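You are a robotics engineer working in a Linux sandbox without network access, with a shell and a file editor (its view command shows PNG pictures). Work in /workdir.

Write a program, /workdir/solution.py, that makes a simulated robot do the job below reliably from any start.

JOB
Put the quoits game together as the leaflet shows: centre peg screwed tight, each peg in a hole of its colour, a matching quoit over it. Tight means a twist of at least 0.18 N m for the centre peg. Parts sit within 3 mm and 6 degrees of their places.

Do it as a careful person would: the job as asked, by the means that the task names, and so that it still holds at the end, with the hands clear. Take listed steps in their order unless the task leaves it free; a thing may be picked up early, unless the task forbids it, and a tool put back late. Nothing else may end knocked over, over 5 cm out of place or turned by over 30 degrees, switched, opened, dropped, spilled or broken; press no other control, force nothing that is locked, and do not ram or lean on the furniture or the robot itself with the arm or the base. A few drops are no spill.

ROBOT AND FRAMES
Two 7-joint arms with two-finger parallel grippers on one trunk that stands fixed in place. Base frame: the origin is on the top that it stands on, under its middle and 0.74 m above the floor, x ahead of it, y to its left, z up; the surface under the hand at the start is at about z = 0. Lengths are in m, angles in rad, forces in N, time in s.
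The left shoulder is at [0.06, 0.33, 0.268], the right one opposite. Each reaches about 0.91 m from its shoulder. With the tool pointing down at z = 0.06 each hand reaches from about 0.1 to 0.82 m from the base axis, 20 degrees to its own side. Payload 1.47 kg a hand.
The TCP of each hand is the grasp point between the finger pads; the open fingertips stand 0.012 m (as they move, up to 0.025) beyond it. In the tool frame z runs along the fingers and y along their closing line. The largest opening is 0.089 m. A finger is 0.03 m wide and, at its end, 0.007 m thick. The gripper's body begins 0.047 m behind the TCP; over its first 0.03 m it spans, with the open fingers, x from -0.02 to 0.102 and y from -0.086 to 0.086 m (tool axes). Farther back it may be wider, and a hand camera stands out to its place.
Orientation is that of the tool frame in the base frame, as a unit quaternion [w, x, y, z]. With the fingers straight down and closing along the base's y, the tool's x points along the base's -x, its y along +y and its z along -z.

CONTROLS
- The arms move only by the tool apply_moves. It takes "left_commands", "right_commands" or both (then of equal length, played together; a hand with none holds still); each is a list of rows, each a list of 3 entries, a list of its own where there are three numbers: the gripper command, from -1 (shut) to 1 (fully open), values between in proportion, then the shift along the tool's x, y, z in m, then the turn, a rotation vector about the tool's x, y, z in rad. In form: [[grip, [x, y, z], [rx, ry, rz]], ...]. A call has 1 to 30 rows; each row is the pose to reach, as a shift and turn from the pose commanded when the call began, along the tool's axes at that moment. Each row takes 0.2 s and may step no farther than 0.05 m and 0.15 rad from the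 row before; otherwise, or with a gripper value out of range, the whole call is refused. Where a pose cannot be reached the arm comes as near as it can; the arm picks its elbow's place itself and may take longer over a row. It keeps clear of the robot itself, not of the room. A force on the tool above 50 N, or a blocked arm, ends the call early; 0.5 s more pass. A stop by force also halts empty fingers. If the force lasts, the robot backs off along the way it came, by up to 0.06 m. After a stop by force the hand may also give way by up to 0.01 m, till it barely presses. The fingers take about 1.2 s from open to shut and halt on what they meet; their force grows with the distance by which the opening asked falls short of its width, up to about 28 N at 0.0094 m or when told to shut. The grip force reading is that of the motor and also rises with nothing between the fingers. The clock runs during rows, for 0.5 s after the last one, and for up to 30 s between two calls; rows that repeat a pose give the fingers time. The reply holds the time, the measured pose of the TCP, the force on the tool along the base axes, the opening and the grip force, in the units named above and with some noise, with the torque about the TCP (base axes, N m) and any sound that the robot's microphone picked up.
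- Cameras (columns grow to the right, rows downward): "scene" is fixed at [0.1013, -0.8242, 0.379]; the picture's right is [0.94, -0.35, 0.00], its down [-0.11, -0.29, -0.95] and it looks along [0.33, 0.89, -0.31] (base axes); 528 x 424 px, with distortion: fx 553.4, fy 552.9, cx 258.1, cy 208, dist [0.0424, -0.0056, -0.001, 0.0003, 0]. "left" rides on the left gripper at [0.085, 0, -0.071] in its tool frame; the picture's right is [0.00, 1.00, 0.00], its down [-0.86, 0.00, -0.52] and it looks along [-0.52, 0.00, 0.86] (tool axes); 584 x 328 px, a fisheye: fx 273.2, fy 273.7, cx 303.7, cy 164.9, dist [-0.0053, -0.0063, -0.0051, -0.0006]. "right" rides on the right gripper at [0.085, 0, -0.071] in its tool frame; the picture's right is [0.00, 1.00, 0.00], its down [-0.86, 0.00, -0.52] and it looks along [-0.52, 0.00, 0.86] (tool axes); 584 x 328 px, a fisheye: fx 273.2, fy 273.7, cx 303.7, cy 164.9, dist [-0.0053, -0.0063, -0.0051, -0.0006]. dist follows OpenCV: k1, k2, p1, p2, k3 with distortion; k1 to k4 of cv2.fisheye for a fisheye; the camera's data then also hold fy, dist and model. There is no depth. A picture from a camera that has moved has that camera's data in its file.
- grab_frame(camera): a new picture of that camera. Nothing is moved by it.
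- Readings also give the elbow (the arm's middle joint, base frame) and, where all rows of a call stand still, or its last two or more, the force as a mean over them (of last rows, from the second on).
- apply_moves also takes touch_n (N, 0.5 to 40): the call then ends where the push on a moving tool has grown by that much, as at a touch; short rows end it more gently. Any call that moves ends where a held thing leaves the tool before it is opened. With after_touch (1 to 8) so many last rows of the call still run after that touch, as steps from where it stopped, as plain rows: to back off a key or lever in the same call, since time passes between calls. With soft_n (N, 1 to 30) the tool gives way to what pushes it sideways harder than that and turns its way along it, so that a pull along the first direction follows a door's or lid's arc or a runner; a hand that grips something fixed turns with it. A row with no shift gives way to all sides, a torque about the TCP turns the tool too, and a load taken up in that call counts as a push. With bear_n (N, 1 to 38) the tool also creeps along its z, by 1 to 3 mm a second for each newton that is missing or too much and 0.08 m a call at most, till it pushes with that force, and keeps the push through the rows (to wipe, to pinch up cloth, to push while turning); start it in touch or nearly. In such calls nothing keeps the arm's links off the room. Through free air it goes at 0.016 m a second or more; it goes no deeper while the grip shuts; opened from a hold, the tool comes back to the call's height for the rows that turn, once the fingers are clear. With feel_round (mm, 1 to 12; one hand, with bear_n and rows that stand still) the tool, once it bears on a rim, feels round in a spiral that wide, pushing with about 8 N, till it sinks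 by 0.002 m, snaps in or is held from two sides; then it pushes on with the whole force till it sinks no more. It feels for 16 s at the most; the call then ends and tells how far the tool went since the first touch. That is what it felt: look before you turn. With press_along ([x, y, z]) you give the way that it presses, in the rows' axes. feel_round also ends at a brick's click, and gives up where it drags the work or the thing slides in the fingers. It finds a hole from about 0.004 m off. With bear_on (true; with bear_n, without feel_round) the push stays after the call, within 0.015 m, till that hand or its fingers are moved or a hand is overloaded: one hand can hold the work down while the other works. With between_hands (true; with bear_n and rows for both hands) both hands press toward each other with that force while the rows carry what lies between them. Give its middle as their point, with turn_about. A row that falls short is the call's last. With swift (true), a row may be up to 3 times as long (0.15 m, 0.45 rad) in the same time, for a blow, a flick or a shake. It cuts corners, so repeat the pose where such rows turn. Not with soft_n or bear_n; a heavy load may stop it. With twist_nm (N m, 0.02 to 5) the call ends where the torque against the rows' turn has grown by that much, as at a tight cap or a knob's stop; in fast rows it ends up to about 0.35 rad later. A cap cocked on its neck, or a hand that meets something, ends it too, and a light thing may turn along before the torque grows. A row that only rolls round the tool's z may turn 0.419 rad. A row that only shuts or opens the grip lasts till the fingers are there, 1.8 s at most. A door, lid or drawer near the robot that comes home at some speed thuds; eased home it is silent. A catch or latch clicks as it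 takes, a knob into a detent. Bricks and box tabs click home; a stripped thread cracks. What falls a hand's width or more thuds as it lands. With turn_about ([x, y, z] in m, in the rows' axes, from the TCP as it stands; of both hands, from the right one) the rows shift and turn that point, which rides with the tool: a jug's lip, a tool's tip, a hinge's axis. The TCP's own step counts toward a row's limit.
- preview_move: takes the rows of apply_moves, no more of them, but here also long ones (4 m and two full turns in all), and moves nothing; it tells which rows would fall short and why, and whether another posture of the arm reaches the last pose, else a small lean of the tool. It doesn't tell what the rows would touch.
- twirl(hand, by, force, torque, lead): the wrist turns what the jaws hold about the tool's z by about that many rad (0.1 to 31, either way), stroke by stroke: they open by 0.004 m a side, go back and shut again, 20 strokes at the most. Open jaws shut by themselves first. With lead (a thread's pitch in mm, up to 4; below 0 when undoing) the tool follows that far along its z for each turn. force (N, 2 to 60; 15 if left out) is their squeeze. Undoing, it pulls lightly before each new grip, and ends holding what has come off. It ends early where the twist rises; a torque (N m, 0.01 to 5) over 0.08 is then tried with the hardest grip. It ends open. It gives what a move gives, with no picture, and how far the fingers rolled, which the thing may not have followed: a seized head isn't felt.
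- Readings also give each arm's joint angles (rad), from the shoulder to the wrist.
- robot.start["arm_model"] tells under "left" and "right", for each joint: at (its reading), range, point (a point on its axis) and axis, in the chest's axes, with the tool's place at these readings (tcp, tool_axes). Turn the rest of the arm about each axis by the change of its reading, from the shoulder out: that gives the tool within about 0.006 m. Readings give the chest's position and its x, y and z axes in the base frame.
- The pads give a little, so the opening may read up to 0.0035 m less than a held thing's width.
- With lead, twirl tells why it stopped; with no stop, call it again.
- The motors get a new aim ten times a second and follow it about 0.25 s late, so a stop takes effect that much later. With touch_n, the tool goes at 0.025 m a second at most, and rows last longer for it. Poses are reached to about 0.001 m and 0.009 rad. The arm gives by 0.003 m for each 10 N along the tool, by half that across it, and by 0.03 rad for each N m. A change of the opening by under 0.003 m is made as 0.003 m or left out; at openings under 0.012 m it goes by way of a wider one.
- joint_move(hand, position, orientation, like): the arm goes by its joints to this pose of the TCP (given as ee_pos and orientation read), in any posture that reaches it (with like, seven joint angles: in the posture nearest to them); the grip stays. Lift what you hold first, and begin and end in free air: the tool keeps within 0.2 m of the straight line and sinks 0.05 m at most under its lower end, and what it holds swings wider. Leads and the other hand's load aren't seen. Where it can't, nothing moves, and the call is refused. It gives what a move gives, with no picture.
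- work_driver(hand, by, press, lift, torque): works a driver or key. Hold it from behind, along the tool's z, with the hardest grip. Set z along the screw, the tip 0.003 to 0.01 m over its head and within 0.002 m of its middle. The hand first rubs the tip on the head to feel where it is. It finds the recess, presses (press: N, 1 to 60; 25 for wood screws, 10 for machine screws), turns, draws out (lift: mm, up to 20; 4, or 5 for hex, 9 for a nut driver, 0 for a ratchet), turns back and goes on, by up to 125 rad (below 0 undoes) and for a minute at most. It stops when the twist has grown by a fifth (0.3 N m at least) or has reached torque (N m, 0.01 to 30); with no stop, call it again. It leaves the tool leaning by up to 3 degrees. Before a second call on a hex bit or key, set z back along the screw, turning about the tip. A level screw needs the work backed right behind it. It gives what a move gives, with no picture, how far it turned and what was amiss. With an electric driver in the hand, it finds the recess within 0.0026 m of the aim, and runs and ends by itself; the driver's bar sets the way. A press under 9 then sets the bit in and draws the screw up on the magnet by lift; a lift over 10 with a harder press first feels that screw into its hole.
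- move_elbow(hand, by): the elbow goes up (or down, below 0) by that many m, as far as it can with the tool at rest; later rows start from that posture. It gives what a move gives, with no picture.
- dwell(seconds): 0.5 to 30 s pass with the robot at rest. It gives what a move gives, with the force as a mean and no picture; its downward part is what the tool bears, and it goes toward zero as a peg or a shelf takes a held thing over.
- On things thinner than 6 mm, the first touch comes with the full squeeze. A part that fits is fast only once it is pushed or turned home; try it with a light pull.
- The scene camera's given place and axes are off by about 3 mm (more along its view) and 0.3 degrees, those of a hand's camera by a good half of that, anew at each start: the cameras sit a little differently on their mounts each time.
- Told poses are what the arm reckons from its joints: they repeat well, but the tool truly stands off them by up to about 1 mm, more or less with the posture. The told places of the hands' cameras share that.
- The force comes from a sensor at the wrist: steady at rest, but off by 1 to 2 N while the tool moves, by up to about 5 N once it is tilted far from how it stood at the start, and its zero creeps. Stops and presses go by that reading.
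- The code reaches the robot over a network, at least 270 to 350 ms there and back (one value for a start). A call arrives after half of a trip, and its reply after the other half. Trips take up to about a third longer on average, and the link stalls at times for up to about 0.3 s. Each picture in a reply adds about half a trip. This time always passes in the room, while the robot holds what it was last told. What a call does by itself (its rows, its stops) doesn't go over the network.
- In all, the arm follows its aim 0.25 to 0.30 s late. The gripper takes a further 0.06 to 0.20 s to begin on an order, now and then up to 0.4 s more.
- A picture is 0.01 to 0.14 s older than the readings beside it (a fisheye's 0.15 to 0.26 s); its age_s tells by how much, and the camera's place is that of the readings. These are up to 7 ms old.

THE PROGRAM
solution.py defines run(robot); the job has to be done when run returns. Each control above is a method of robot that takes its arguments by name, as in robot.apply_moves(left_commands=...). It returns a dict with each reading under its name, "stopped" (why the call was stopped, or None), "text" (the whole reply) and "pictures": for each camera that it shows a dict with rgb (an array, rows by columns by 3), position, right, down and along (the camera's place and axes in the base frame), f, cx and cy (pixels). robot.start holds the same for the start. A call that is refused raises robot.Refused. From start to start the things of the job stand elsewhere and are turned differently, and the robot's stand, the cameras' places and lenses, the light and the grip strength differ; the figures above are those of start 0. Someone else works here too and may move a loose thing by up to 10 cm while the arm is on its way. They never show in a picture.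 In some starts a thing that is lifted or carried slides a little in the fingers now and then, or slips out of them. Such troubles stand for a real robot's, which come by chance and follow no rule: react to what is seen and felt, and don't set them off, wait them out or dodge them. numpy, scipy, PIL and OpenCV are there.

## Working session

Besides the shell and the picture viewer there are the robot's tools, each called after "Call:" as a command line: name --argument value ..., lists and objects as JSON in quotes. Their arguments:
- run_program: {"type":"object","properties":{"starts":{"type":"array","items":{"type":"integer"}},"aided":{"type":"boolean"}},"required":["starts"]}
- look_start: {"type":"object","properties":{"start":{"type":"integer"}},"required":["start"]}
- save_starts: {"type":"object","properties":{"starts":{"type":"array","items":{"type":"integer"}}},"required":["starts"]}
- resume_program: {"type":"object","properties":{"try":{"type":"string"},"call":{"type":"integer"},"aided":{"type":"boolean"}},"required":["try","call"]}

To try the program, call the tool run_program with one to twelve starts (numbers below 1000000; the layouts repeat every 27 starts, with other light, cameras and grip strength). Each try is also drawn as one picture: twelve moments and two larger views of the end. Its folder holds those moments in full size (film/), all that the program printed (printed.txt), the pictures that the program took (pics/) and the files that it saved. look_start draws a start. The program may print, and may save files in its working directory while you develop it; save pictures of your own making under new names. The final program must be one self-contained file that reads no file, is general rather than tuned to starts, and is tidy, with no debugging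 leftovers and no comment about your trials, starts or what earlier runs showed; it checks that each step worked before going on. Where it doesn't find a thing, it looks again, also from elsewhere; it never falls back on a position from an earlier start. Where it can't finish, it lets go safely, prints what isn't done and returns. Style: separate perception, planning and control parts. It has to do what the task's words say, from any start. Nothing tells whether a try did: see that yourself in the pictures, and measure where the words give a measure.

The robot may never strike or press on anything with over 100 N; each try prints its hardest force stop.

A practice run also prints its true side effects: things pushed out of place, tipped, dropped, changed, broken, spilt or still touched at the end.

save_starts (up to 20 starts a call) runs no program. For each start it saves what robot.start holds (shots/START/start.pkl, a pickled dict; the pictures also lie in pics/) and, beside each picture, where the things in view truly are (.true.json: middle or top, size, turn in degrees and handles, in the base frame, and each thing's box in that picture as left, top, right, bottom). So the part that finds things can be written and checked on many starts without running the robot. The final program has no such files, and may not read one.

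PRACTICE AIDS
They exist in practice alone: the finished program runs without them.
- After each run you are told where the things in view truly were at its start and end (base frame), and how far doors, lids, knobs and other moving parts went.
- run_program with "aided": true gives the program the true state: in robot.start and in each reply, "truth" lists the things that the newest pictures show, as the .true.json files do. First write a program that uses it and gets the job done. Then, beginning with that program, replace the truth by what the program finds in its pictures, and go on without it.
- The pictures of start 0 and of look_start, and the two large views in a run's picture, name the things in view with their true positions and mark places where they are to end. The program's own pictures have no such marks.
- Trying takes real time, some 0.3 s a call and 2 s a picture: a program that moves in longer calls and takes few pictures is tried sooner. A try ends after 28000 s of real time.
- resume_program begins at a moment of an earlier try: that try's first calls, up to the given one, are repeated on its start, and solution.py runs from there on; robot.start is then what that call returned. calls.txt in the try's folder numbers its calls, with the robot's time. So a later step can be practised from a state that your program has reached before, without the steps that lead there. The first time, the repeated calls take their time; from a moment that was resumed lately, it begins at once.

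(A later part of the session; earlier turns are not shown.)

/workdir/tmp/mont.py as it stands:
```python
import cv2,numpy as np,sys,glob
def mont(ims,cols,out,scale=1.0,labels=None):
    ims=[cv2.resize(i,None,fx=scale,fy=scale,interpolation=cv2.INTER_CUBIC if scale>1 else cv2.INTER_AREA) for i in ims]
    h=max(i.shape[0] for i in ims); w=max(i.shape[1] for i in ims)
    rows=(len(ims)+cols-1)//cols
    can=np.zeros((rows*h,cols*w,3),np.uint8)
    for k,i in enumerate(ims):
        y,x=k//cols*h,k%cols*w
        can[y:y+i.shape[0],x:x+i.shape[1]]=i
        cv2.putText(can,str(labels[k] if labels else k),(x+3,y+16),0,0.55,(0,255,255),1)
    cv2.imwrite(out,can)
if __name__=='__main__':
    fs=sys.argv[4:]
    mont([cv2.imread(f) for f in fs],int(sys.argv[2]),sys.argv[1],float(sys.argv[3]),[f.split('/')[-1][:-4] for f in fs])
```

```bash
cd /workdir; cat src/60_plan.py
```

```text
# =============================================================================
# PLANNING
# =============================================================================

# ---- Grips ------------------------------------------------------------------

WIDTH = {"bar": BAR[1], "quoit": 2 * QUOIT_TUBE, "peg": 2 * PEG_RADIUS, "centre peg": 2 * CENTRE_RADIUS}
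OPENING = {"bar": 0.066, "quoit": 0.032, "peg": 0.038, "centre peg": 0.046}
RELEASE = {"bar": 0.058, "quoit": 0.021, "peg": 0.032, "centre peg": 0.04}
PALM = 0.047  # how far behind the TCP the gripper's body begins
LIFT = 0.105
STROKE = 4.4  # how far the wrist turns the centre peg at a time
NO_BALLS = np.zeros((0, 4))


def opening_for(part):
    return RELEASE[part.kind] if on_the_cross(part) else OPENING[part.kind]


def holds(part, gap):
    """Whether shut fingers at this opening have the part between them; the pads give a little."""
    return -0.0045 < gap - WIDTH[part.kind] < (0.0065 if part.kind == "quoit" else 0.003)


def centred(part, planned, tool):
    """The grip once the shutting fingers have centred and squared the part."""
    error = inverse(tool) @ nearest_same(part, part.pose, tool @ planned) @ inverse(planned)
    return shift(error[0, 3], 0, error[2, 3]) @ turn(y=rotvec(error)[1]) @ planned


def resting_pose(part):
    """The pose into which a part settles when it is let go of."""
    x, y, z = part.pose[:3, 3]
    if part.lying:
        return lying_pose(part, *part.middle[:2], np.arctan2(part.pose[1, 2], part.pose[0, 2]))
    levels = {"bar": [0.0], "peg": [0.0, BAR[2] - TENON_LENGTH]}.get(part.kind, [0.0, BAR[2]])
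    return flat_pose(x, y, heading(part.pose), min(levels, key=lambda level: abs(level - z)))


def low_grip(part, pose, point, yaw, degrees):
    """Fingers on a part that lies on the table, their lowest corner just clear of it."""
    pitch, tip = np.radians(degrees), finger_reach(WIDTH[part.kind])
    axes = tool_down(yaw, pitch)
    x, y, _ = point - carry(axes, [-0.016 * np.clip(degrees / 45, -1, 1), 0, tip])
    return inverse(shift(x, y, 0.002 + tip * np.cos(pitch) + 0.016 * abs(np.sin(pitch))) @ axes) @ pose


def wall_radius(degrees):
    """From a held quoit's middle to that of the fingers; the more upright the inner pad, the longer the chord it spans."""
    return QUOIT_RADIUS - 0.0022 + 0.0012 * ramp(abs(degrees), 0, 45)


def grips_of(part):
    """Ways to hold a part, as (cost, the part's pose in the tool frame), the cheapest first."""
    if part.kind == "bar":  # beside the middle, which has to stay free for the other bar
        grips = [(far + facing + tilt, low_grip(part, shift(), np.array([x, 0, 0]), yaw, degrees))
                 for x, far in ((-0.045, 0), (-0.07, 1.5)) for yaw, facing in ((0, 0), (np.pi, 0.6))
                 for degrees, tilt in ((0, 0), (22, 0.4), (-22, 0.8), (40, 1.2))]
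    elif part.kind == "quoit":  # by its wall, tilted so that the hand passes beside the peg
        grips = [(cost, low_grip(part, shift(), np.array([0, side * wall_radius(degrees), 0]), 0, degrees))
                 for degrees, cost in ((50, 0), (58, 0.6), (35, 0.8), (0, 0.9), (20, 1.0), (-22, 1.4)) for side in (1, -1)]
    elif part.lying:  # from the head's side, so that it can be stood up
        pose = lying_pose(part)
        grips = [(cost, low_grip(part, pose, carry(pose, [0, 0, along * part.rod[1]]), yaw, degrees))
                 for along, yaw, degrees, cost in ((0.64, np.pi, 45, 0), (0.64, np.pi, 55, 0.3), (0.64, np.pi, 35, 0.6),
                                                   (0.64, np.pi, 0, 1), (0.64, 0, 0, 1), (0.64, 0, 35, 1.5),
                                                   (0.3, np.pi, 0, 3), (0.3, 0, 0, 3), (0.9, np.pi, 0, 3), (0.9, 0, 0, 3))]
    else:
        grips = [(cost, inverse(shift(z=0.07) @ tool_down(0, np.radians(degrees)) @ shift(z=-0.007)))
                 for degrees, cost in ((0, 0), (18, 0.7), (-18, 1.0), (36, 1.6), (-36, 2.2))]
    return sorted(grips, key=lambda grip: grip[0])


def shows_fit(part, grip, steepness=0.48):
    """Whether the camera looks steeply enough on the upper bar's hole to bring it over the stud."""
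    return part.name != "upper bar" or unit(carry(inverse(grip), EYE) - BAR[2] * UP)[2] > steepness


def same_poses(part, pose):
    """The poses in which a part looks the same as in this one."""
    count = 2 if part.kind == "bar" else 1 if part.at(pose).lying else 24
    return pose @ flat_poses([[0, 0]], np.arange(count) * 2 * np.pi / count)


class HoleSearch:
    """The odds on where a hole is, round its measured place, after the touches that missed it."""

    def __init__(self):
        steps = np.linspace(-0.003, 0.003, 31)
        self.offsets = lattice(steps, steps, [0])[:, :2].reshape(31, 31, 2)
        self.odds = (1 + np.sum(self.offsets ** 2, axis=-1) / 0.0009 ** 2) ** -2

    def missed(self, offset):
        self.odds *= 0.15 + 0.85 * ramp(np.linalg.norm(self.offsets - offset, axis=-1), 0.0003, 0.0007)

    def best(self):
        return self.offsets.reshape(-1, 2)[np.argmax(ndimage.gaussian_filter(self.odds, 2.0))]


def gap_between(centres, radii, others, other_radii):
    """Least gap between each of a stack of sphere sets and another set, or the same stack of sets."""
    squares = (np.sum(centres ** 2, axis=-1)[..., None] + np.sum(others ** 2, axis=-1)[..., None, :]
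               - 2 * centres @ np.swapaxes(others, -1, -2))
    return np.min(np.sqrt(np.maximum(squares, 0)) - radii[:, None] - other_radii, axis=(-2, -1))


# ---- Postures and paths -----------------------------------------------------

PARK_SHAPES = ((-0.45, 0, 1.25, 0, 2.1, 0), (0.2, 0, 0.75, 0, 1.5, 0), (-0.3, 0, 1.8, 0, 1.6, 0))  # joints 2 to 7
LEVERS = np.array([0.8, 0.8, 0.5, 0.6, 0.3, 0.35, 0.2])  # how far the arm may move for each radian of a joint
AT_REST = 0.6  # an arm whose joints are this close to a rest, in all, may stay as it is


class Space:
    """The room that one arm has: solids, spheres of the other arm, the table and the arm itself."""
    LINK_MARGIN = 0.01

    def __init__(self, arm, solids, spheres):
        self.arm, self.solids, self.spheres = arm, solids, spheres
        self.bounds = [np.abs(s.pose[:3, :3]) @ s.half + s.rounding for s in solids]

    def room_for(self, centres, radii):
        room = np.full(len(centres), 0.05)
        low, high = (centres - radii[:, None]).min(axis=1), (centres + radii[:, None]).max(axis=1)
        for solid, bound in zip(self.solids, self.bounds):
            near = np.all((low - 0.05 < solid.pose[:3, 3] + bound) & (high + 0.05 > solid.pose[:3, 3] - bound), axis=1)
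            if near.any():
                room[near] = np.minimum(room[near], np.min(solid.distance(centres[near]) - radii, axis=1))
        return np.minimum(room, gap_between(centres, radii, self.spheres[:, :3], self.spheres[:, 3]))

    def hand_room(self, poses, tool_balls):
        """Clearance of the hand alone; its fingertips may come down to the table."""
        centres = tool_balls[:, :3] @ poses[:, :3, :3].transpose(0, 2, 1) + poses[:, None, :3, 3]
        floor = np.min(centres[..., 2] - 1.15 * tool_balls[:, 3], axis=1) + 0.0005
        own = self.arm.link_balls[self.arm.ball_link == 0]
        room = np.minimum(self.room_for(centres, tool_balls[:, 3]), gap_between(centres, tool_balls[:, 3], own[:, :3], own[:, 3]))
        return np.minimum(room, np.where(floor > 0, floor + 0.012, floor))

    def arm_room(self, postures, tool_balls):
        """Clearance of the links from everything, and of the hand from the links."""
        centres, radii = self.arm.spheres(postures, tool_balls)
        link = np.r_[self.arm.ball_link, np.full(len(tool_balls), 7)]
        moving, outer, inner = (link > 1) & (link < 7), link > 4, link < 3
        own = gap_between(centres[:, outer], radii[outer], centres[:, inner], radii[inner])
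        floor = np.min(centres[:, moving, 2] - radii[moving], axis=1)
        return np.min([own, floor, self.room_for(centres[:, moving], radii[moving])], axis=0) - self.LINK_MARGIN

    def room(self, postures, tool_balls):
        postures = np.atleast_2d(postures)
        return np.minimum(self.arm_room(postures, tool_balls), self.hand_room(self.arm.tool(postures), tool_balls))

    def clearances(self, postures, tool_balls):
        """One column for each kind of clearance that a path has to keep."""
        return self.room(postures, tool_balls)[:, None]


class CarryingSpace(Space):
    """A space for a load that may swing in the fingers or slip: it stays low and over the open table."""

    def __init__(self, space, table, load):
        super().__init__(space.arm, space.solids, space.spheres)
        self.table, self.swung = table, np.vstack([moved_balls(turn(y=pitch), load) for pitch in (-0.45, 0.45)])

    def clearances(self, postures, tool_balls):
        poses = self.arm.tool(postures)
        return np.c_[self.room(postures, tool_balls), self.hand_room(poses, self.swung),
                     self.table.openness(poses[:, :3, 3], 0.08), 0.32 - poses[:, 2, 3]]


def awkwardness(arm, postures):
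    """Cost of postures: a swung elbow, a flipped or straight wrist, a stretched arm, joints near their stops."""
    _, _, twist, elbow, wrist, bend, roll = postures.T
    to_stop = np.minimum(postures - arm.limits[:, 0], arm.limits[:, 1] - postures)
    return (0.7 * twist ** 2 + 0.2 * wrist ** 2 + 0.04 * roll ** 2 + 1.5 * (bend < 0) + 2 * ramp(elbow, 1.2, 0.55)
            + 2 * ramp(np.abs(bend), 0.45, 0.1) + np.sum(ramp(to_stop, 0.45, 0.1), axis=1))


def waypoints(arm, ends, random, count):
    """Postures to try on the way between two others: these two raised or drawn in, then ever more unlike ones."""
    poses = arm.tool(ends)
    for rise, draw in ((0.05, 0), (0.12, 0), (0.05, 0.3), (0.22, 0)):
        moved = poses.copy()
        moved[:, :3, 3] += rise * UP + draw * (arm.shoulder - poses[:, :3, 3]) * [1, 1, 0]
        postures, missing = arm.follow(ends, moved)
        yield from postures[missing < 0.02]
    for spread in np.linspace(0.5, 2.0, count):
        posture = ends[0] + random.uniform(-0.1, 1.1) * (ends[1] - ends[0])
        posture += spread * random.normal([0, -0.25, 0, -0.1, 0, 0.2, 0], [0.3, 0.35, 0.15, 0.4, 0.3, 0.4, 0.5])
        if random.uniform(0.6, 2.4) < spread:
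            posture[1:6] = random.normal([-0.5, 0, 1.6, 0, 1.5], [0.3, 0.3, 0.6, 0.6, 0.5])
        yield posture


def find_path(space, start, goal, tool_balls, random, tries):
    """Postures between which the arm can go straight, in its joints, from start to goal.

    Trees of free routes grow from both ends until they meet. Close to the ends less clearance will do.
    """
    arm, ends = space.arm, np.array([start, goal])
    at_ends = space.clearances(ends, tool_balls) - 0.002
    growth = np.where(at_ends < 0, 0.3, 0.12)
    end_balls = arm.spheres(ends, tool_balls)[0]

    def advance(a, b):
        """How far the straight way is free, as a share."""
        count = int(np.abs(b - a) @ LEVERS / 0.025) + 2
        for first in range(0, count, 20):
            postures = np.linspace(a, b, count)[first:first + 20]
            from_ends = np.linalg.norm(arm.spheres(postures, tool_balls)[0][:, None] - end_balls, axis=-1).max(axis=-1)
            needed = np.minimum(np.min(at_ends + growth * np.maximum(from_ends - 0.03, 0)[..., None], axis=1), 0.02)
            blocked = np.flatnonzero(np.any(space.clearances(postures, tool_balls) <= needed, axis=1))
            if len(blocked):
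                return max(first + blocked[0] - 3, 0) / count
        return 1.0

    def grow(tree, target):
        route = tree[np.argmin(np.linalg.norm((np.array([route[-1] for route in tree]) - target) * LEVERS, axis=1))]
        share = advance(route[-1], target)
        if share:
            tree.append(route + [route[-1] + share * (target - route[-1])])
        return share

    def straightened(route):
        last = next(k for k in reversed(range(len(route))) if k == 1 or advance(route[0], route[k]) == 1)
        return [route[last]] + (straightened(route[last:]) if last < len(route) - 1 else [])

    if advance(start, goal) == 1:
        return [goal]
    trees = [[start]], [[goal]]
    for k, target in enumerate(waypoints(arm, ends, random, tries)):
        if arm.within_limits(target) and grow(trees[k % 2], target) and grow(trees[1 - k % 2], trees[k % 2][-1][-1]) == 1:
            return straightened(trees[0][-1] + trees[1][-1][-2::-1])
    return None


def legs_of(arm, start, goal):
    """Splits a joint move so that on each leg the tool stays near its straight line."""
    points = arm.tool(np.linspace(start, goal, 9))[:, :3, 3]
    strays = np.linalg.norm(points - np.linspace(points[0], points[-1], 9), axis=1).max()
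    if strays < 0.1 and points[:, 2].min() > min(points[[0, -1], 2]) - 0.025:
        return [goal]
    return legs_of(arm, start, (start + goal) / 2) + legs_of(arm, (start + goal) / 2, goal)


@dataclass
class Reach:
    """A way for a hand to come straight down to a pose."""
    hand: str
    contact: np.ndarray
    lift: float
    posture: np.ndarray  # above the contact pose by `lift`
    trail: np.ndarray  # the postures from there on, of which the other arm has to keep clear
    tool_balls: np.ndarray
    cost: float
    grip: np.ndarray = None


def other_hand(hand):
    return HANDS[hand == "left"]


def cheapest(reaches):
    return min((reach for reach in reaches if reach), key=lambda reach: reach.cost, default=None)


class Planner:
    """Plans moves among `parts`, from the arms' present `postures`; it keeps both lists by reference."""

    def __init__(self, arms, room, parts, postures):
        self.arms, self.room, self.parts, self.postures = arms, room, parts, postures
        self.fixtures = mast_solids() + room.solids() + [s for arm in arms.values() for s in foot_solids(arm)]
        self.attempt, self.failures = None, []  # the contact pose tried last, and those that went wrong
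        self.random = np.random.default_rng(0)
        self.parks = {hand: np.vstack([self.parks_of(hand, shape) for shape in PARK_SHAPES]) for hand in HANDS}

    def parks_of(self, hand, shape):
        """Rests of one shape to which the arm can turn freely from above the table."""
        arm = self.arms[hand]
        parks = np.array([[yaw, *shape] for yaw in np.linspace(-2.8, 2.8, 33)])
        runs, _ = ndimage.label(self.space(hand, []).room(parks, hand_balls(FULL_GAP)) > 0.025)
        distances = np.linalg.norm(arm.tool(parks)[:, :3, 3] - self.room.table[:3, 3], axis=1)
        return parks[(runs > 0) & (runs == runs[np.argmin(distances + 9 * (runs == 0))])]

    def space(self, hand, parts, other_posture=None):
        """Without a posture, only the column of the other arm counts."""
        other = self.arms[other_hand(hand)]
        if other_posture is None:
            spheres = np.vstack([other.link_balls[other.ball_link == 0], balls(other.shoulder - [[0, 0, 0.06], [0, 0, 0]], 0.07)])
        else:
            centres, radii = other.spheres(other_posture, hand_balls(FULL_GAP))
            spheres = np.c_[centres[0], radii + 0.005]
        return Space(self.arms[hand], self.fixtures + [s for part in parts for s in part.solids()], spheres)

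    def avoid_last_attempt(self):
        if self.attempt is not None:
            self.failures.append(self.attempt)
        self.attempt = None

    def others(self, part):
        return [other for other in self.parts if other is not part]

    def parks_beside(self, hand, trail, tool_balls):
        """Rests for the other arm that are clear of these postures, the best first: its present one, if that will do."""
        other = other_hand(hand)
        arm, parks, present = self.arms[other], self.parks[other], self.postures[other]
        if np.abs(parks - present).sum(axis=1).min() < AT_REST:
            parks = np.vstack([parks, present])
        own, own_radii = self.arms[hand].spheres(trail, tool_balls)
        centres, radii = arm.spheres(parks, hand_balls(FULL_GAP))
        gaps = np.min([gap_between(centres, radii, step, own_radii) for step in own], axis=0)
        effort = np.abs(parks - present).sum(axis=1)
        costs = 0.15 * effort - np.abs(arm.tool(parks)[:, 1, 3]) - 0.5 * (effort == 0) + 6 * ramp(gaps, 0.1, 0.02)
        return [parks[k] for k in np.argsort(costs) if gaps[k] > 0.02]

    def reach(self, hand, contacts, costs, gaps, parts, load=NO_BALLS, lifts=(LIFT,), spin=0.0):
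        """The cheapest of the contact poses that the hand can come down to, or None.

        `gaps` are the openings that the hand will have there, `load` the spheres of what it takes
        or brings, and `spin` how far it will roll each way about its z.
        """
        arm, space = self.arms[hand], self.space(hand, parts)
        empty = np.vstack([hand_balls(gap) for gap in gaps])
        laden = np.vstack([empty, load])
        costs = np.broadcast_to(costs, len(contacts))
        for failure in self.failures:
            costs = costs + 1.5 * (np.max(np.abs(contacts - failure) * [1, 1, 1, 10], axis=(1, 2)) < 0.4)
        postures, index = arm.postures(contacts, (0, 0.35, -0.35, 0.75, -0.75, 1.2, -1.2))
        best = None
        for extra, lift in enumerate(lifts if len(index) else ()):
            room = np.full(len(contacts), -1.0)
            alive = np.unique(index)
            room[alive] = space.hand_room(contacts[alive], empty)
            heights = np.linspace(0, lift, int(lift / 0.02) + 1)[1:]
            for height in heights:
                alive = alive[room[alive] > 0.002]
                if len(alive):
                    raised = shift(z=height) @ contacts[alive]
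                    room[alive] = np.minimum(room[alive], space.hand_room(raised, laden if height > 0.03 else empty))
            totals = (costs[index] + 0.8 * extra + 2 * ramp(room[index], 0.014, 0.002) + awkwardness(arm, postures)
                      + 0.04 * np.abs(postures - self.postures[hand]).sum(axis=1) + 2 * bool(spin) * np.abs(postures[:, 6]))
            order = [k for k in np.argsort(totals) if room[index[k]] > 0.002]
            if order:
                order = np.array(order)[space.arm_room(postures[order], empty) > 0]
            for k in order[:12]:
                if best and best.cost <= totals[k]:
                    break
                contact = contacts[index[k]]
                ways = [[shift(z=height) @ contact for height in np.linspace(0, lift, 3)]]
                ways += [[contact @ turn(z=roll) for roll in np.linspace(0, side * spin, 7)] for side in (1, -1) if spin]
                trails = [self.trail(space, postures[k], way, empty) for way in ways]
                if all(trail is not None for trail in trails) and self.parks_beside(hand, np.vstack(trails), laden):
                    tight = ramp(space.arm_room(np.vstack(trails), empty).min(), 0.02, 0)
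                    best = cheapest([best, Reach(hand, contact, lift, trails[0][-1], np.vstack(trails), laden, totals[k] + tight)])
        return best

    @staticmethod
    def trail(space, posture, poses, tool_balls):
        """The postures that the arm passes when its rows lead through these poses, if it has room."""
        trail = []
        for pose in poses:
            (reached,), missing = space.arm.follow(posture, pose)
            if missing[0] > 0.001 or (trail and np.abs(reached - posture)[:6].max() > 0.7):
                return None
            posture = reached
            trail.append(posture)
        trail = np.array(trail)
        fine = space.arm.within_limits(trail).all() and trail[:, 3].min() > 0.55 and space.room(trail, tool_balls).min() > 0
        return trail if fine else None

    def picking(self, hand, part, grip, parts=None):
        reach = self.reach(hand, same_poses(part, part.pose) @ inverse(grip), 0.0, (opening_for(part), WIDTH[part.kind]),
                           self.others(part) if parts is None else parts, moved_balls(grip, part.balls()),
                           (LIFT,) if on_the_cross(part) else (LIFT, 0.06))
        return reach and replace(reach, grip=grip)

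    def placing(self, hand, part, grip, goals, parts=None, spin=0.0, lift=LIFT):
        poses = np.concatenate([same_poses(part, goal) for goal in goals])
        reach = self.reach(hand, poses @ inverse(grip), 0.0, (RELEASE[part.kind],),
                           self.others(part) if parts is None else parts, moved_balls(grip, part.balls()), (lift,), spin)
        return reach and replace(reach, grip=grip)

    def turning(self, peg, parts=None):
        """The way to hold the centre peg from above with room for a whole stroke."""
        return cheapest(self.placing(hand, peg, grips_of(peg)[0][1], [peg.pose], parts, STROKE / 2) for hand in HANDS)

    def transfer(self, part, goals, hands=HANDS, parts=None, fitting=True):
        """The best way to take a part with which the same hand can bring it to one of the goals."""
        best = None
        for cost, grip in grips_of(part):
            for hand in hands if shows_fit(part, grip) or not fitting else ():
                if best and best.cost < cost + (2.0 if part.kind == "quoit" else 0.5):
                    return best
                pick = self.picking(hand, part, grip, parts)
                place = pick and self.placing(hand, part, grip, goals, parts)
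                if place:
                    trail = self.whole_trail(pick, place)
                    best = cheapest([best, replace(pick, cost=cost + pick.cost + place.cost, trail=trail)])
        return best

    def whole_trail(self, pick, place):
        """As much of a transfer as the other arm can keep clear of in one rest."""
        both = np.vstack([pick.trail, place.trail])
        for trail in (np.vstack([both, np.linspace(pick.posture, place.posture, 7)]), both):
            if self.parks_beside(pick.hand, trail, pick.tool_balls):
                return trail
        return pick.trail

    def still_fits(self, reach, contact, part, tool_balls):
        """Whether a reach also serves for a contact pose that a closer look has corrected."""
        change = inverse(reach.contact) @ contact
        if np.linalg.norm(change[:3, 3]) > 0.025 or np.linalg.norm(rotvec(change)) > 0.2:
            return False
        way = np.array([shift(z=height) @ contact for height in np.linspace(0, reach.lift, 6)])
        return self.space(reach.hand, self.others(part)).hand_room(way, tool_balls).min() > 0

    def picking_cost(self, hand, part):
        """What it costs this hand to take the part, with only tall neighbours in the way."""
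        tall = [other for other in self.others(part) if other.kind in ("peg", "holder")]
        best = np.inf
        for cost, grip in grips_of(part):
            reach = cost + 0.5 < best and self.picking(hand, part, grip, tall)
            if reach:
                best = min(best, cost + reach.cost)
        return best

    def viewing(self, target, height, avoid=()):
        """A pose from which a hand's camera has a free view of a point, unlike the eyes in `avoid`."""
        poses, costs = [], []
        for yaw in np.arange(12) * np.pi / 6:
            for pitch, cost in ((0.35, 0), (0.15, 0.6), (0.55, 0.6), (0, 1.3), (0.75, 1.4), (-0.25, 2.2), (1.15, 2.4)):
                for distance in (height, 1.4 * height):
                    poses.append(shift(*target) @ tool_down(yaw, pitch) @ shift(*-(EYE + distance * GAZE)))
                    costs.append(cost + 2 * (distance / height - 1))
        poses, costs = np.array(poses), np.array(costs)
        eyes = poses[:, :3, :3] @ EYE + poses[:, :3, 3]
        sight = eyes[:, None] + np.linspace(0, 0.85, 12)[:, None] * (target - eyes[:, None])
        for eye in avoid:
            costs = costs + 4 * ramp(np.linalg.norm(eyes - eye, axis=1), 0.15, 0.03)
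        reaches = []
        for hand in HANDS:
            arm = self.arms[hand]
            columns = arm.link_balls[arm.ball_link < 2]
            free = np.minimum(self.space(hand, []).room_for(sight, np.zeros(12)),
                              gap_between(sight, np.zeros(12), columns[:, :3], columns[:, 3])) > 0.012
            if free.any():
                reaches.append(self.reach(hand, poses[free], costs[free], (FULL_GAP,), self.parts, lifts=(0.0,)))
        return cheapest(reaches)

    def path(self, hand, goal, gap, load, parts):
        """The legs of a free way to a posture."""
        start, tool_balls = self.postures[hand], np.vstack([hand_balls(gap), load])
        free = self.space(hand, parts, self.postures[other_hand(hand)])
        searches = [(CarryingSpace(free, self.room, load), 300)] * bool(len(load)) + [(free, 1500)]
        for space, tries in searches if free.room(goal, tool_balls)[0] > -0.003 else ():
            path = find_path(space, start, goal, tool_balls, self.random, tries)
            if path:
                return [leg for a, b in zip([start] + path, path) for leg in legs_of(self.arms[hand], a, b)]
        raise NoWay(f"the {hand} arm finds no free way")
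```

```bash
cd /workdir; cat src/70_site.py; cat src/55_scene.py; cat tmp/c6.py
```

```text
# ---- Where to build, and where to put things aside --------------------------

def footprint():
    """Discs that cover the finished game, seen from above."""
    arm = np.array([[0.05, 0, 0, 0.03], [HOLE_OFFSET, 0, 0, QUOIT_RADIUS + QUOIT_TUBE]])
    return np.vstack([moved_balls(turn(z=quarter * np.pi / 2), arm) for quarter in range(4)])


def plan_gap(poses, spheres, others):
    """Gap, seen from above, between `spheres` at each of the poses and other spheres."""
    centres = spheres[:, :3] @ poses[:, :3, :3].transpose(0, 2, 1) + poses[:, None, :3, 3]
    batches = np.array_split(centres[..., :2], len(poses) // 50 + 1)
    return np.concatenate([gap_between(batch, spheres[:, 3], others[:, :2], others[:, 3]) for batch in batches])


def fixed_shadow(planner):
    """Discs that cover the robot's feet and the leaflet."""
    leaflet = balls(lattice(np.linspace(-0.18, 0.18, 9), [-0.065, 0, 0.065], [0]), 0.04)
    return np.vstack([balls([[0, 0, 0], [-0.06, 0, 0]], 0.07), moved_balls(planner.room.leaflet, leaflet)]
                     + [balls(arm.shoulder, 0.1) for arm in planner.arms.values()])


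def in_the_way(site, part):
    """Whether a loose part has to go before the bars can be laid. The upper bar only has to let the lower one in."""
    if part.name == "lower bar" or part.kind == "peg" and not part.lying:
        return False
    needed = part.balls() if part.kind == "bar" else footprint()
    return plan_gap(site[None], needed, part.placed_balls())[0] < 0.012


def table_places(planner, inset, cell=0.025):
    places = lattice(np.arange(-0.4, 0.9, cell), np.arange(-1.0, 1.0, cell), [0])
    return places[planner.room.inset(places) > inset]


def strain(planner, hand, points):
    """Cost of working at points with the fingers straight down: none at a comfortable distance."""
    shoulder = planner.arms[hand].shoulder[:2]
    distance = np.linalg.norm(points[..., :2] - shoulder, axis=-1)
    way = points[..., None, :2] + np.linspace(0, 0.8, 8)[:, None] * (shoulder - points[..., None, :2])
    past_mast = np.linalg.norm(way - [-0.08, 0], axis=-1).min(axis=-1)
    return (4 * ramp(distance, 0.33, 0.2) ** 2 + 4 * ramp(distance, 0.56, 0.73) ** 2 + 2 * ramp(past_mast, 0.17, 0.08)
            + 20 * ((distance < 0.2) | (distance > 0.72)))


def site_trouble(planner, site, peg_hands, holder):
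    """Cost of the moves at a site, or infinity if a step cannot be done there."""
    game = finished_game(site)
    total = 0.0
    for count, part in reversed(list(enumerate(game))):
        there = holder + (game[:count] if part.kind != "peg" else [p for p in game[:7] if p is not part])
        grips = grips_of(part)[:{"bar": 4, "quoit": 2}.get(part.kind, 1)]
        spin = STROKE / 2 if part.kind == "centre peg" else 0.0
        reach = cheapest(planner.placing(hand, part, grip, [part.pose], there, spin)
                         for hand in (peg_hands if part.kind == "peg" else HANDS) for _, grip in grips)
        if not reach:
            return np.inf
        total += reach.cost
    return total


def choose_site(planner):
    """The pose of the lower bar at which the game is built with the fewest and easiest moves."""
    parts = [part for part in planner.parts if part.kind != "holder"]
    holder = [part for part in planner.parts if part.kind == "holder"]
    lower = next(part for part in parts if part.name == "lower bar")
    effort = {part: {hand: planner.picking_cost(hand, part) for hand in HANDS} for part in parts}
    sites = np.concatenate([lower.pose[None], flat_poses(table_places(planner, 0.16), np.arange(6) * np.pi / 12)])
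    fixed = np.vstack([fixed_shadow(planner)] + [part.placed_balls() for part in holder])
    room = plan_gap(sites, footprint(), fixed)
    costs = 3 * ramp(room, 0.1, 0.01) ** 2 + 2 * ramp(planner.room.inset(sites[:, :3, 3]), 0.22, 0.16) + 100 * (room < 0.01)
    costs[1:] += 2.0
    holes = circle(HOLE_OFFSET, count=4) @ sites[:, :3, :3].transpose(0, 2, 1) + sites[:, None, :3, 3]
    at_holes = {hand: strain(planner, hand, holes).mean(axis=1) for hand in HANDS}
    at_middle = {hand: strain(planner, hand, sites[:, :3, 3]) for hand in HANDS}
    for part in parts:
        work = at_holes if part.kind in ("peg", "quoit") else at_middle
        direct = np.min([work[hand] + min(effort[part][hand], 30) for hand in HANDS], axis=0)
        passed_on = np.minimum(*work.values()) + min(*effort[part].values(), 30) + (25 if part.kind == "peg" else 3)
        costs += np.minimum(direct, passed_on)
        if part is not lower and part.kind != "peg":
            gap = plan_gap(sites, footprint(), part.placed_balls())
            costs += 2.5 * (gap < 0.02) + 0.7 * ramp(gap, 0.06, 0.02)
    peg_hands = [hand for hand in HANDS if all(effort[part][hand] < np.inf for part in parts if part.kind == "peg")] or HANDS
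    best, best_cost = None, np.inf
    for _ in range(30):
        k = np.argmin(costs)
        if costs[k] + 3 > best_cost or costs[k] == np.inf:
            break
        site = sites[k]
        if k and abs(wrap(heading(site) - heading(lower.pose), np.pi)) > np.pi / 4:
            site = site @ turn(z=np.pi / 2)
        total = costs[k] + 0.4 * site_trouble(planner, site, peg_hands, holder)
        if total < best_cost:
            best, best_cost = site, total
        turned = np.abs(wrap(np.arctan2(sites[:, 1, 0], sites[:, 0, 0]) - heading(site), np.pi / 2))
        costs[(np.linalg.norm(sites[:, :2, 3] - site[:2, 3], axis=1) < 0.04) & (turned < 0.3)] = np.inf
    if best is None:
        raise Trouble("there is no place on the table at which both arms can build the game")
    return best


def free_spots(planner, part, site, hands, upright=False):
    """Poses on the bare table, clear of the game's place, at which these hands can work on a part."""
    places = table_places(planner, 0.07)
    local = lying_pose(part) if part.is_rod and not upright else np.eye(4)
    turns = 1 if part.kind == "quoit" or upright else 12
    poses = flat_poses(places, np.arange(turns) * (np.pi if part.kind == "bar" else 2 * np.pi) / turns, local)
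    taken = np.vstack([fixed_shadow(planner), moved_balls(site, footprint())] + [p.placed_balls() for p in planner.others(part)])
    middles = poses[:, :3, :3] @ carry(inverse(part.pose), part.middle) + poses[:, :3, 3]
    costs = sum(strain(planner, hand, middles) for hand in hands) + np.linalg.norm(middles - part.middle, axis=1)
    costs += 0.5 * np.linalg.norm(middles - site[:3, 3], axis=1) + 30 * (np.linalg.norm((middles - part.middle)[:, :2], axis=1) < 0.04)
    poses, middles, costs = (array[costs < 25] for array in (poses, middles, costs))
    room = plan_gap(poses, part.balls(), taken)
    ends = part.balls()[:, :3] @ poses[:, :3, :3].transpose(0, 2, 1) + poses[:, None, :3, 3]
    costs += 3 * ramp(room, 0.08, 0.02) ** 2 + np.where((room > 0.02) & (planner.room.inset(ends).min(axis=1) > 0.04), 0, np.inf)
    for _ in range(12):
        if not len(costs) or costs.min() == np.inf:
            return
        best = np.argmin(costs)
        yield poses[best]
        costs[np.linalg.norm(middles - middles[best], axis=1) < 0.05] = np.inf


def stopover(planner, part, site, goals):
    """The way to take a part and a spot to bring it to, from which it can go on to one of the goals, if any.

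    A peg is stood up there; if it lies too awkwardly for that, it is laid where this can be done next.
    """
    def goes_on(placed, hand):
        if placed.lying:
            return planner.picking(hand, placed, grips_of(placed)[0][1], planner.others(part))
        return not goals or planner.transfer(placed, goals, [hand], planner.others(part))

    points = np.array([goal[:3, 3] for goal in goals] or [part.middle])
    costs = {(taker, bringer): planner.picking_cost(taker, part) + strain(planner, bringer, points).min() + (taker != bringer)
             for taker in HANDS for bringer in HANDS}
    for upright in (True, False) if part.lying else (part.is_rod,):
        for taker, bringer in sorted((pair for pair in costs if costs[pair] < 25), key=costs.get):
            for spot in free_spots(planner, part, site, {taker, bringer}, upright):
                reach = planner.transfer(part, [spot], [taker], fitting=False)
                if reach and goes_on(part.at(spot), bringer):
                    return reach, spot
    return None
# ---- Keeping track of the parts ---------------------------------------------

def recognise(view, part):
    """Support for a part close to where it is expected, and the part as the picture shows it."""
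    if part.kind == "bar":  # the rims of both discs are proof enough, also where most of the bar is hidden
        support, found = fit_bar(view, part, BAR[2] * UP)
        rims = match_edges(view, found.pose, disc_outlines(part.colour), 2)
        if len(rims.points) > 46 and min(support, rims.support(found.pose)) > 0.75:
            return support, found
    score, part = sharpen(view, part, turning=part.kind in ("bar", "holder") or part.lying)
    if score < 0.12:
        return 0.0, part
    if part.kind == "bar":
        return fit_bar(view, part, BAR[2] * UP)
    fits = [fit(view, part)]
    if part.lying and part.kind == "centre peg":  # its colour doesn't tell its head from its foot
        fits.append(fit(view, part.at(lying_pose(part, *part.middle[:2], np.arctan2(*-part.pose[1::-1, 2])))))
    return max(fits, key=lambda item: item[0])


def in_plain_view(view, part):
    distance = np.linalg.norm(part.middle - view.eye)
    share = view.sees(part.placed_balls()[:, :3]).mean()
    return distance < min(0.5, 1.7 * view.eye[2]) and share > (0.3 if part.kind == "bar" else 0.55)


def presence(view, parts):
    """The share of the parts' places that shows their colours; None if too little of them is in view."""
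    shares, weight = view.sample(np.vstack([part.placed_balls()[:, :3] for part in parts]))
    colours = {part.colour for part in parts} | {"wood" for part in parts if not part.is_rod}
    if np.mean(weight > 0) > 0.2:
        return shares[weight > 0][:, [COLOURS.index(colour) for colour in colours]].max(axis=1).mean()
    return None


def is_in_place(view, seat, found):
    """Whether a part sits as it should. Only a free view from above tells a quoit's place exactly."""
    tolerance = 0.003
    if found.kind == "quoit":
        slant = np.arccos(unit(view.eye - found.middle)[2])
        hidden = 1 - view.sees(carry(seat.pose, circle(DISC_RADIUS))).mean()
        tolerance = 0.0023 + 0.0003 * seat.refits + 0.003 * max(ramp(slant, 0.25, 0.6), ramp(hidden, 0.3, 0.7))
    square = found.kind != "bar" or abs(wrap(heading(found.pose) - heading(seat.pose), np.pi)) < np.radians(4)
    return square and lean(found.pose) < np.radians(6) and apart(found.pose, seat.pose) < tolerance


def overlap(part, other):
    ours, theirs = part.placed_balls(), other.placed_balls()
    return np.any(np.linalg.norm(ours[:, None, :3] - theirs[:, :3], axis=-1) < 0.8 * (ours[:, None, 3] + theirs[:, 3]))


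def find_in_hand(view, part, tool):
    """Support for a held part, and the part as the picture shows it, also if it has slid in the fingers."""
    spreads = ROD_IN_HAND if part.is_rod else IN_HAND
    pitches = np.array([0.08, 0.17, 0.3] + [0.42, 0.55, 0.7] * (part.kind == "bar"))
    swung = [tool @ shift(x, 0, z) @ turn(y=pitch) @ inverse(tool) @ part.pose
             for x, z, pitch in lattice([0, -0.008, 0.008], [0, 0.008], np.r_[0, pitches, -pitches])]
    elsewhere = [part.pose @ shift(x) for x in np.linspace(-0.1, 0.1, 21) if part.kind == "bar"]
    support, found = fit(view, part, spreads, tool)
    for poses in (swung, elsewhere):
        fits = [fit(view, part.at(pose), spreads, tool) for pose in poses if support < 0.6]
        support, found = max([(support, found)] + [item for item in fits if item[0] > support + 0.15], key=lambda item: item[0])
    point = {"bar": BAR[2], "peg": TENON_LENGTH, "centre peg": 0.0}[part.kind] * UP
    risen = (found.pose @ inverse(part.pose) @ tool - tool)[2, 3]
    if abs(risen) < 0.007:  # the height in the fingers is known better than the picture tells it
        found = found.at(along_sight(view.eye, found.pose, point, carry(found.pose, point)[2] - risen))
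    return support, found


def find_quoit_in_hand(view, quoit, tool, squeeze):
    """Like `find_in_hand`. The fingers flatten a quoit along their closing line; it can only slide across that."""
    level = flat_pose(*tool[:2, 3], np.arctan2(-tool[0, 1], tool[1, 1]))
    flattened = tool @ np.diag([1, 1 - QUOIT_GIVE * squeeze, 1, 1]) @ inverse(tool) @ quoit.pose
    fits = [fit(view, quoit.at(shift(*x * level[:3, 0]) @ flattened), (0.006, 0.002, 0, 0, 0, 0), level)
            for x in (0, -0.008, 0.008)]
    support, found = max(fits[:1] + [item for item in fits if item[0] > fits[0][0] + 0.1], key=lambda item: item[0])
    slide = (found.pose - flattened)[:3, 3] @ level[:3, 0]
    return support, quoit.at(shift(*slide * level[:3, 0]) @ quoit.pose)


class Scene:
    """What is known of the room and the parts: which are found, where they are and which are in place."""

    def __init__(self, room):
        self.room, self.parts, self.held, self.handled = room, [], None, set()
        self.missing = game_parts()
        self.lower, self.upper, self.centre = self.missing[:3]
        self.seats = seats_of(self.lower, self.upper)
        self.holder = Part("holder", "brown", np.eye(4))
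        self.missing.insert(0, self.holder)

    @property
    def built(self):
        return [seat.part for seat in self.seats if seat.part]

    @property
    def loose(self):
        return [part for part in self.parts if part not in self.built + [self.held, self.holder]]

    def lose(self, part):
        if part in self.parts:
            self.parts.remove(part)
            self.missing.append(part)

    def relocate(self, part, pose):
        """Gives a part a new pose; what is built on a bar goes with it."""
        if part not in self.built or part.kind != "bar":
            part.pose = pose
            return
        part.pose = nearest_same(part, pose, part.pose)
        other = self.upper if part is self.lower else self.lower
        if other in self.built:
            askew = wrap(heading(other.pose) - heading(pose) - np.pi / 2, np.pi)
            other.pose = flat_pose(*pose[:2, 3], heading(other.pose) - askew + np.clip(askew, -NOTCH_PLAY, NOTCH_PLAY))
        for seat in self.seats[2:]:
            if seat.part:
                seat.part.pose = seat.pose

    def candidates(self, colour_map, part, least):
        """Where a missing part may be, as (score, part), the best first."""
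        ways = [part.at(np.eye(4) if part.lying or part.pose[2, 3] > 0.01 else shift(z=part.pose[2, 3]))]
        ways += [part.at(lying_pose(part))] if part.is_rod else []
        ways += [part.at(shift(z=BAR[2]))] if part.kind == "quoit" and self.upper in self.built else []
        found = [item for way in ways for item in search(colour_map, self.room, way, least)]
        if part.kind == "peg" and self.holder in self.parts:
            in_holes = [sharpen(colour_map, part.at(self.holder.pose @ shift(x, 0, PEG_FOOT)), False) for x in HOLDER_HOLES]
            found = [item for item in found if item[1].lying or not self.over_holder(item[1], 0.02)]
            found += [(score if part in self.handled else np.sqrt(score), peg) for score, peg in in_holes if score > least / 2]
        found.sort(key=lambda item: -item[0])
        alike = [other for other in self.parts if other is not part and (other.kind, other.colour) == (part.kind, part.colour)]
        return [(score, candidate) for score, candidate in found if not any(overlap(candidate, other) for other in alike)
                and (not on_the_cross(candidate) or apart(candidate.pose, self.lower.pose) < BAR[0] / 2)]

    def take_stock(self, views):
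        """Looks for the missing parts; returns points at which a closer look may find the rest."""
        colour_map, hints = ColourMap(views, self.room.table[:3, 3], 0.82, 0.004), []
        for part in list(self.missing):
            found = self.candidates(colour_map, part, 0.12)
            if found and found[0][0] > 0.36:
                self.relocate(part, found[0][1].pose)
                self.missing.remove(part)
                self.parts.append(part)
                self.adopt(part)
            else:
                hints += [candidate.middle for _, candidate in found[:2]]
        weight = ndimage.uniform_filter(np.minimum(colour_map.sheet(1)[..., -1], 8), 15)[::10, ::10].ravel()
        places = lattice(colour_map.xs[::10], colour_map.ys[::10], [0])
        last_seen = [part.middle * [1, 1, 0] for part in self.missing if part is not self.holder] or [np.zeros(3)]
        places = places[np.argsort(weight + 12 * np.linalg.norm(places[:, None] - last_seen, axis=-1).min(axis=1))]
        return hints + list(places[self.room.openness(places, 0.03) > 0.03])

    def adopt(self, part):
        """A peg that is found standing at a free hole of the cross can only stand in that hole."""
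        for seat in self.seats[2:7] if self.upper in self.built and not part.lying else ():
            if seat.name == part.name and not seat.part and apart(seat.pose, part.pose) < 0.01:
                seat.part, part.pose = part, seat.pose

    def track(self, view, wanted=None):
        """Brings the poses of the flat parts, and of the wanted one, up to date; returns those that the picture shows."""
        view = view.without([self.held] if self.held else [])
        bare = view.without([part for part in self.built if part.kind != "bar"])
        seen = []
        for part in sorted(self.parts, key=lambda part: part is wanted):
            own = bare if part in self.built else view
            passed_over = part is self.held or part.kind != "bar" and (part in self.built or part.is_rod and not part.lying)
            if part not in self.parts or part is not wanted and (passed_over or not in_plain_view(own, part)):
                continue
            support, found = self.find_on_cross(view, part, part) if on_the_cross(part) else recognise(own, part)
            if support < 0.5:
                support, found = self.find_moved(view, part, 0.85 if part is wanted else 0.6)
            if support >= 0.5:
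                if part is self.holder and np.abs(nearest_same(part, found.pose, part.pose) - part.pose).max() > 0.15:
                    self.lose_pegs_in_holder()
                self.relocate(part, found.pose)
                seen.append(part)
        return seen

    def find_moved(self, view, part, doubt):
        """Like `recognise`, for a part that somebody may have moved, with all that is built on it.

        It has to show less than `doubt` at its old place, and clearly more at the new one.
        """
        whole = self.built if part in self.built else [part]
        before = presence(view, whole)
        if before is None or before > doubt:
            return 0.0, part
        view = view.without([other for other in self.parts if other.colour == part.colour and other.kind != "bar" and other not in whole])
        for _, candidate in self.candidates(ColourMap([view], part.middle, 0.28, 0.003), part, 0.3):
            support, found = recognise(view, candidate)
            move = found.pose @ inverse(part.pose)
            after = presence(view, [other.at(move @ other.pose) for other in whole]) or 0.0
            if support > 0.6 and after > max(before + 0.15, 0.7) and np.linalg.norm(found.middle - part.middle) < 0.2:
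                return support, found
        return 0.0, part

    def lose_pegs_in_holder(self):
        for part in self.loose:
            if part.kind == "peg" and self.over_holder(part):
                self.lose(part)

    def over_holder(self, part, margin=0.0):
        local = np.abs(carry(inverse(self.holder.pose), part.middle)) - margin
        return self.holder in self.parts and local[0] < HOLDER[0] / 2 and local[1] < HOLDER[1] / 2

    def measure_seat(self, view, seat):
        """Fits the bar that carries a seat, and at a peg's hole the disc round it, to a close picture."""
        view = view.without([part for part in self.parts if part is self.held or part.is_rod or part.kind == "quoit"])
        x = HOLE_OFFSET * np.sign(seat.local[0, 3])
        support, bar = fit_bar(view, seat.bar, np.array([x, 0, BAR[2]]), (5, 3, 2, 2))
        if support > 0.5 and x:
            _, bar = fit(view, bar, (0.001, 0.001, 0, 0, 0, 0), reaches=(2, 2), outlines=disc_outlines(bar.colour, [x]))
        if support > 0.5:
            self.relocate(seat.bar, bar.pose)
        return support > 0.5

    def sees_seat(self, view, seat):
        """Measures a seat as well as the picture allows; returns whether it shows the seat's bar, or the cross."""
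        return (self.measure_seat(view, seat) or seat.bar in self.track(view, seat.bar)
                or len(self.built) > 2 and (presence(view.without([self.held] if self.held else []), self.built) or 0.0) > 0.8)

    def find_on_cross(self, view, part, expected):
        """Support for a peg or quoit close to where it is expected on the cross, and the part as the picture shows it."""
        view = view.without([other for other in self.built if other.is_rod and other is not part])
        outlines = [outline.where(~self.lost_against_bars(view, carry(expected.pose, outline.points), outline.colours))
                    for outline in outlines_of(view, expected)]
        spreads = (0.0005, 0.0005, 0, 0.04, 0.04, 0) if part.is_rod else (0.01, 0.01, 0, 0, 0, 0)
        return fit(view, expected, spreads, expected.pose, (10, 6, 3, 2, 2), outlines)

    def lost_against_bars(self, view, points, colours):
        """Which points of an outline lie in front of wood or of a disc that has the outline's own colour."""
        behind = view.eye + (points - view.eye) * (view.eye[2] - BAR[2]) / (view.eye[2] - points[:, 2:])
        x, y, _ = np.abs([carry(inverse(bar.pose), behind) for bar in (self.lower, self.upper)]).transpose(2, 0, 1)
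        if "wood" in colours:
            return np.any((x < BAR[0] / 2 + 0.002) & (y < BAR[1] / 2 + 0.002), axis=0)
        return np.any(np.hypot(x - HOLE_OFFSET, y) < DISC_RADIUS + 0.002, axis=0)

    def find_seated(self, view, seat):
        """Support for the part of a seat, and the part as the picture shows it."""
        expected = seat.part.at(seat.pose)
        if expected.kind == "bar":
            return recognise(view.without([other for other in self.built if other.kind != "bar"]), expected)
        return self.find_on_cross(view, seat.part, expected)
from lg import *
def scene_of(e):
    sc=Scene(Room(*e['room'])); P,held,built=partsof(e); pool=list(sc.missing); m={}
    for p in P:
        q=next(q for q in pool if (q.kind,q.colour)==(p.kind,p.colour)); pool.remove(q); sc.missing.remove(q); q.pose=p.pose; sc.parts.append(q); m[p]=q
    sc.held=m.get(held)
    for p in sorted(built,key=lambda p:p.kind!='bar'):
        seat=min([s for s in sc.seats if s.name==p.name and not s.part],key=lambda s:apart(s.pose,p.pose)); seat.part=m[p]
    return sc
def terr(e,part):
    T = [t for t in e['truth'] if t['name'].endswith(part.name if part.kind != 'holder' else 'holder')]
    if not T: return '?'
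    t = min(T, key=lambda t: np.linalg.norm(part.middle - t['centre']))
    mid = part.middle if part.is_rod else carry(part.pose, [0, 0, {'quoit': .007, 'holder': .011}.get(part.kind, .016 if part.colour == 'red' else .01)])
    s = str(mm(mid - t['centre'])).replace(' ', '')
    if part.kind in ('bar', 'holder'): s += 'y%.1f' % wrap(np.degrees(heading(part.pose)) - t['yaw'], 180)
    if t['tilt'] or lean(part.pose) > .01: s += 't%d/%.1f' % (t['tilt'], np.degrees(lean(part.pose)))
    return s
def short(p): return ''.join(w[0] for w in p.name.split())
if __name__=='__main__':
  L=load('012')
  for n in (12,13,14,15,16,23,24,35,36,37,38,39,40,44,45,46,48,49,56,57,58,60,61,62,64,65,163,168,169):
    e=L[n]; v=viewof(e); sc=scene_of(e); t=time.time()
    seen=sc.track(v); print(n,'%.1fs'%(time.time()-t),' '.join(short(p)+terr(e,p) for p in seen))
    if sc.held and sc.held.kind=='bar':
        tool=toolof(e['st'],e['camera']); s,f=find_in_hand(v,sc.held,tool); ok=sc.measure_seat(v,sc.seats[1])
        print('     held %.2f'%s,terr(e,f),'seat',ok,terr(e,sc.lower),'offset',mm((f.pose-sc.seats[1].pose)[:3,3]))
    for seat in sc.seats[2:]:
        if seat.part and in_plain_view(v,seat.part):
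            ok=sc.measure_seat(v,seat); s,f=sc.find_seated(v,seat); print('     seated',seat.name,ok,'%.2f'%s,mm((f.pose-seat.pose)[:2,3]),terr(e,f))
```

```bash
cd /workdir; sed -n '/TAKE blue peg/,$p' runs/029_start117/diag.txt | head -60 | cut -c1-200; cd tmp; python3 lg.py 029_start117 49,51 2 584
```

```text
[ 368 p35 c172] TAKE blue peg left cost 0.1 at [0.596 0.441 0.055] tilt 0 q [-0.2  0.3  0.   1.8 -0.   1.1  0.1]
[ 379 p36 c178]   track bp[-1.4,-0.2,0.0]
[ 390 p36 c182]   took True 0.0179 28.4
[ 390 p36 c182]  BRING [[0.429, -0.103], [0.219, -0.05]]
[ 396 p37 c186]   in hand 0.92 d [0.9, -0.0, 0.0] rot [0.0, -0.0, -0.0] origin moved [0.9, -0.0, 0.0] [0.0,0.6,-0.5]
[ 396 p37 c186]   track lb[-0.4,0.7,0.0]y-0.5 ub[-0.4,-0.3,0.0]y-0.2 bq[-0.1,-5.2,0.0] bq[0.0,-0.4,0.0]
[ 396 p37 c186]   seat True [-0.1,-0.3,-0.0]y-0.2 [219.2, -49.8]
[ 399 p37 c187]   q [ 1.1 -0.1  0.1  2.3  0.   1.   0.1]
[ 403 p38 c189]   seat True [-0.3,-0.2,-0.0]y-0.3 [219.0, -49.5]
[ 409 p38 c191]    touch True [-0.2, -0.8, -0.0] F [-0.2, -0.1, 0.6]
[ 411 p38 c192]    press True [-0.2, -1.0, -0.0]
[ 411 p38 c192]   let go at [218.8, -50.4, 5.0] F [-0.1, 0.1, 0.5]
[ 415 p39 c195]   seat True [-0.3,0.7,0.0]y-0.2 [219.0, -49.8]
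[ 415 p39 c195]   seated blue peg 1.00 off [-0.0, 0.0] lean 0.3 [-0.3,1.3,-0.0]
[ 415 p39 c195] TAKE red peg left cost 0.1 at [0.532 0.364 0.055] tilt 0 q [-0.1  0.1  0.   2.1 -0.   1.   0.3]
[ 420 p40 c198]   track h[-0.5,-0.6,-0.0]y-0.1 rp[-1.4,-0.7,0.0]
[ 431 p40 c202]   took True 0.0179 28.0
[ 431 p40 c202]  BRING [[0.351, 0.028]]
[ 436 p41 c205]   in hand 0.65 d [0.7, -0.4, 0.0] rot [-0.0, 0.0, -0.0] origin moved [0.7, -0.4, 0.0] [-0.2,0.3,-0.2]
[ 436 p41 c205]   track lb[-0.2,-0.1,-0.0]y-0.3 rq[0.7,-1.5,0.0] bq[1.4,-2.6,0.0] bq[2.5,0.5,0.0]
[ 436 p41 c205]   seat True [-0.2,0.2,0.0]y-0.3 [350.5, 27.9]
[ 438 p41 c206]   q [ 0.8 -0.1  0.   2.3  0.   1.   0.3]
[ 444 p42 c208]   seat True [-0.1,0.4,0.0]y-0.3 [350.6, 28.1]
[ 453 p42 c212]    touch True [-0.4, -0.6, 0.1] F [0.0, -0.2, 0.4]
[ 455 p42 c213]    press True [-0.3, -0.6, 0.1]
[ 455 p42 c213]   let go at [350.2, 27.5, 5.1] F [0.1, -0.1, 0.0]
[ 458 p43 c216]   seat True [-0.3,-0.0,0.0]y-0.3 [350.5, 27.6]
[ 458 p43 c216]   seated red peg 1.00 off [-0.0, 0.0] lean 0.4 [-0.9,0.5,-0.0]
[ 458 p43 c216] TAKE blue peg left cost 0.3 at [0.499 0.327 0.055] tilt 0 q [ 0.  -0.1  0.   2.2 -0.   1.   0.1]
[ 464 p44 c219]   track h[-0.3,-0.4,-0.0]y-0.1 rq[0.6,0.5,0.0] bp[-1.2,-0.1,0.0]
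[ 476 p44 c223]   took True 0.0179 27.9
[ 476 p44 c223]  BRING [[0.428, -0.104]]
[ 478 p44 c224]    STOP joint_move stopped (left hand): the held thing left the tool; the commanded pose is now the measured one
[ 478 p44 c224]    JM off [-0.19  0.04  0.02 -0.01  0.   -0.03  0.33] [ 0.87 -0.24  0.    2.27 -0.    1.12 -1.47]
[ 478 p44 c224]    SOUND {'heard': 'thud'}
[ 478 p44 c224] Trouble: the left arm was stopped (left hand): the held thing left the tool; the commanded pose is now the measured one
[ 478 p44 c224] Trouble: the blue peg slipped out of the fingers
[ 478 p44 c224] VERIFY 4
[ 478 p44 c224]  LOOK AT [ 0.22 -0.05  0.01]
[ 480 p45 c226]   track lb[-0.2,0.6,0.0]y-0.3 ub[-0.2,0.6,-0.0]y-0.2 rq[1.1,-0.1,0.0]
[ 480 p45 c226]   seat True [0.2,0.1,0.0]y-0.3 [324.2, -76.9]
[ 480 p45 c226]   seated centre peg 0.88 off [0.1, 0.1] lean 1.2 [1.6,0.3,-0.5]t0/1.2
[ 480 p45 c226]   seat True [0.4,0.1,-0.0]y-0.3 [297.7, -181.6]
[ 480 p45 c226]   seated red peg 1.00 off [-0.0, -0.1] lean 0.5 [0.8,-0.1,-0.0]
[ 480 p45 c226]   seat True [0.5,0.1,-0.0]y-0.3 [351.2, 27.7]
[ 480 p45 c226]   seated red peg 0.97 off [0.0, -0.0] lean 0.4 [0.6,-0.3,-0.0]
[ 480 p45 c226]   seat True [0.2,0.5,-0.0]y-0.2 [219.5, -50.0]
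[ 480 p45 c226]   seated blue peg 0.00 off [0.0, 0.0] lean 0.0 [0.5,1.0,-0.0]
[ 480 p45 c226]  LOOK AT [ 0.22 -0.05  0.  ]
[ 490 p46 c230]   track lb[-1.5,1.0,0.0]y-0.6 ub[-1.5,1.0,0.0]y0.5 rq[-1.9,0.3,0.0] bq[-1.5,0.1,0.0]
[ 490 p46 c230]   seat True [-1.6,0.9,-0.0]y0.5 [217.4, -50.9]
[ 490 p46 c230]   seated blue peg 1.00 off [0.0, -0.0] lean 0.3 [-1.4,-0.1,-0.0]
[ 494 p47 c232]  LOOK AT [0.37 0.07 0.  ]
[ 497 p48 c234]   stock 2 missing []
[ 497 p48 c234] SHIFT blue peg
[ 497 p48 c234]  LOOK AT [0.44 0.05 0.  ]
[ 499 p49 c236]   track lb[0.1,0.6,0.0]y0.1 ub[0.1,0.6,0.0]y-0.1 rq[-1.7,0.1,0.0] bq[-0.9,-0.5,0.0] bp[-1.6,-0.5,0.0]t90/90.0
[ 499 p49 c236] Trouble: no hand can bring the blue peg to its place
[ 499 p49 c236] SHIFT blue peg
[ 499 p49 c236]  LOOK AT [0.44 0.04 0.  ]
```

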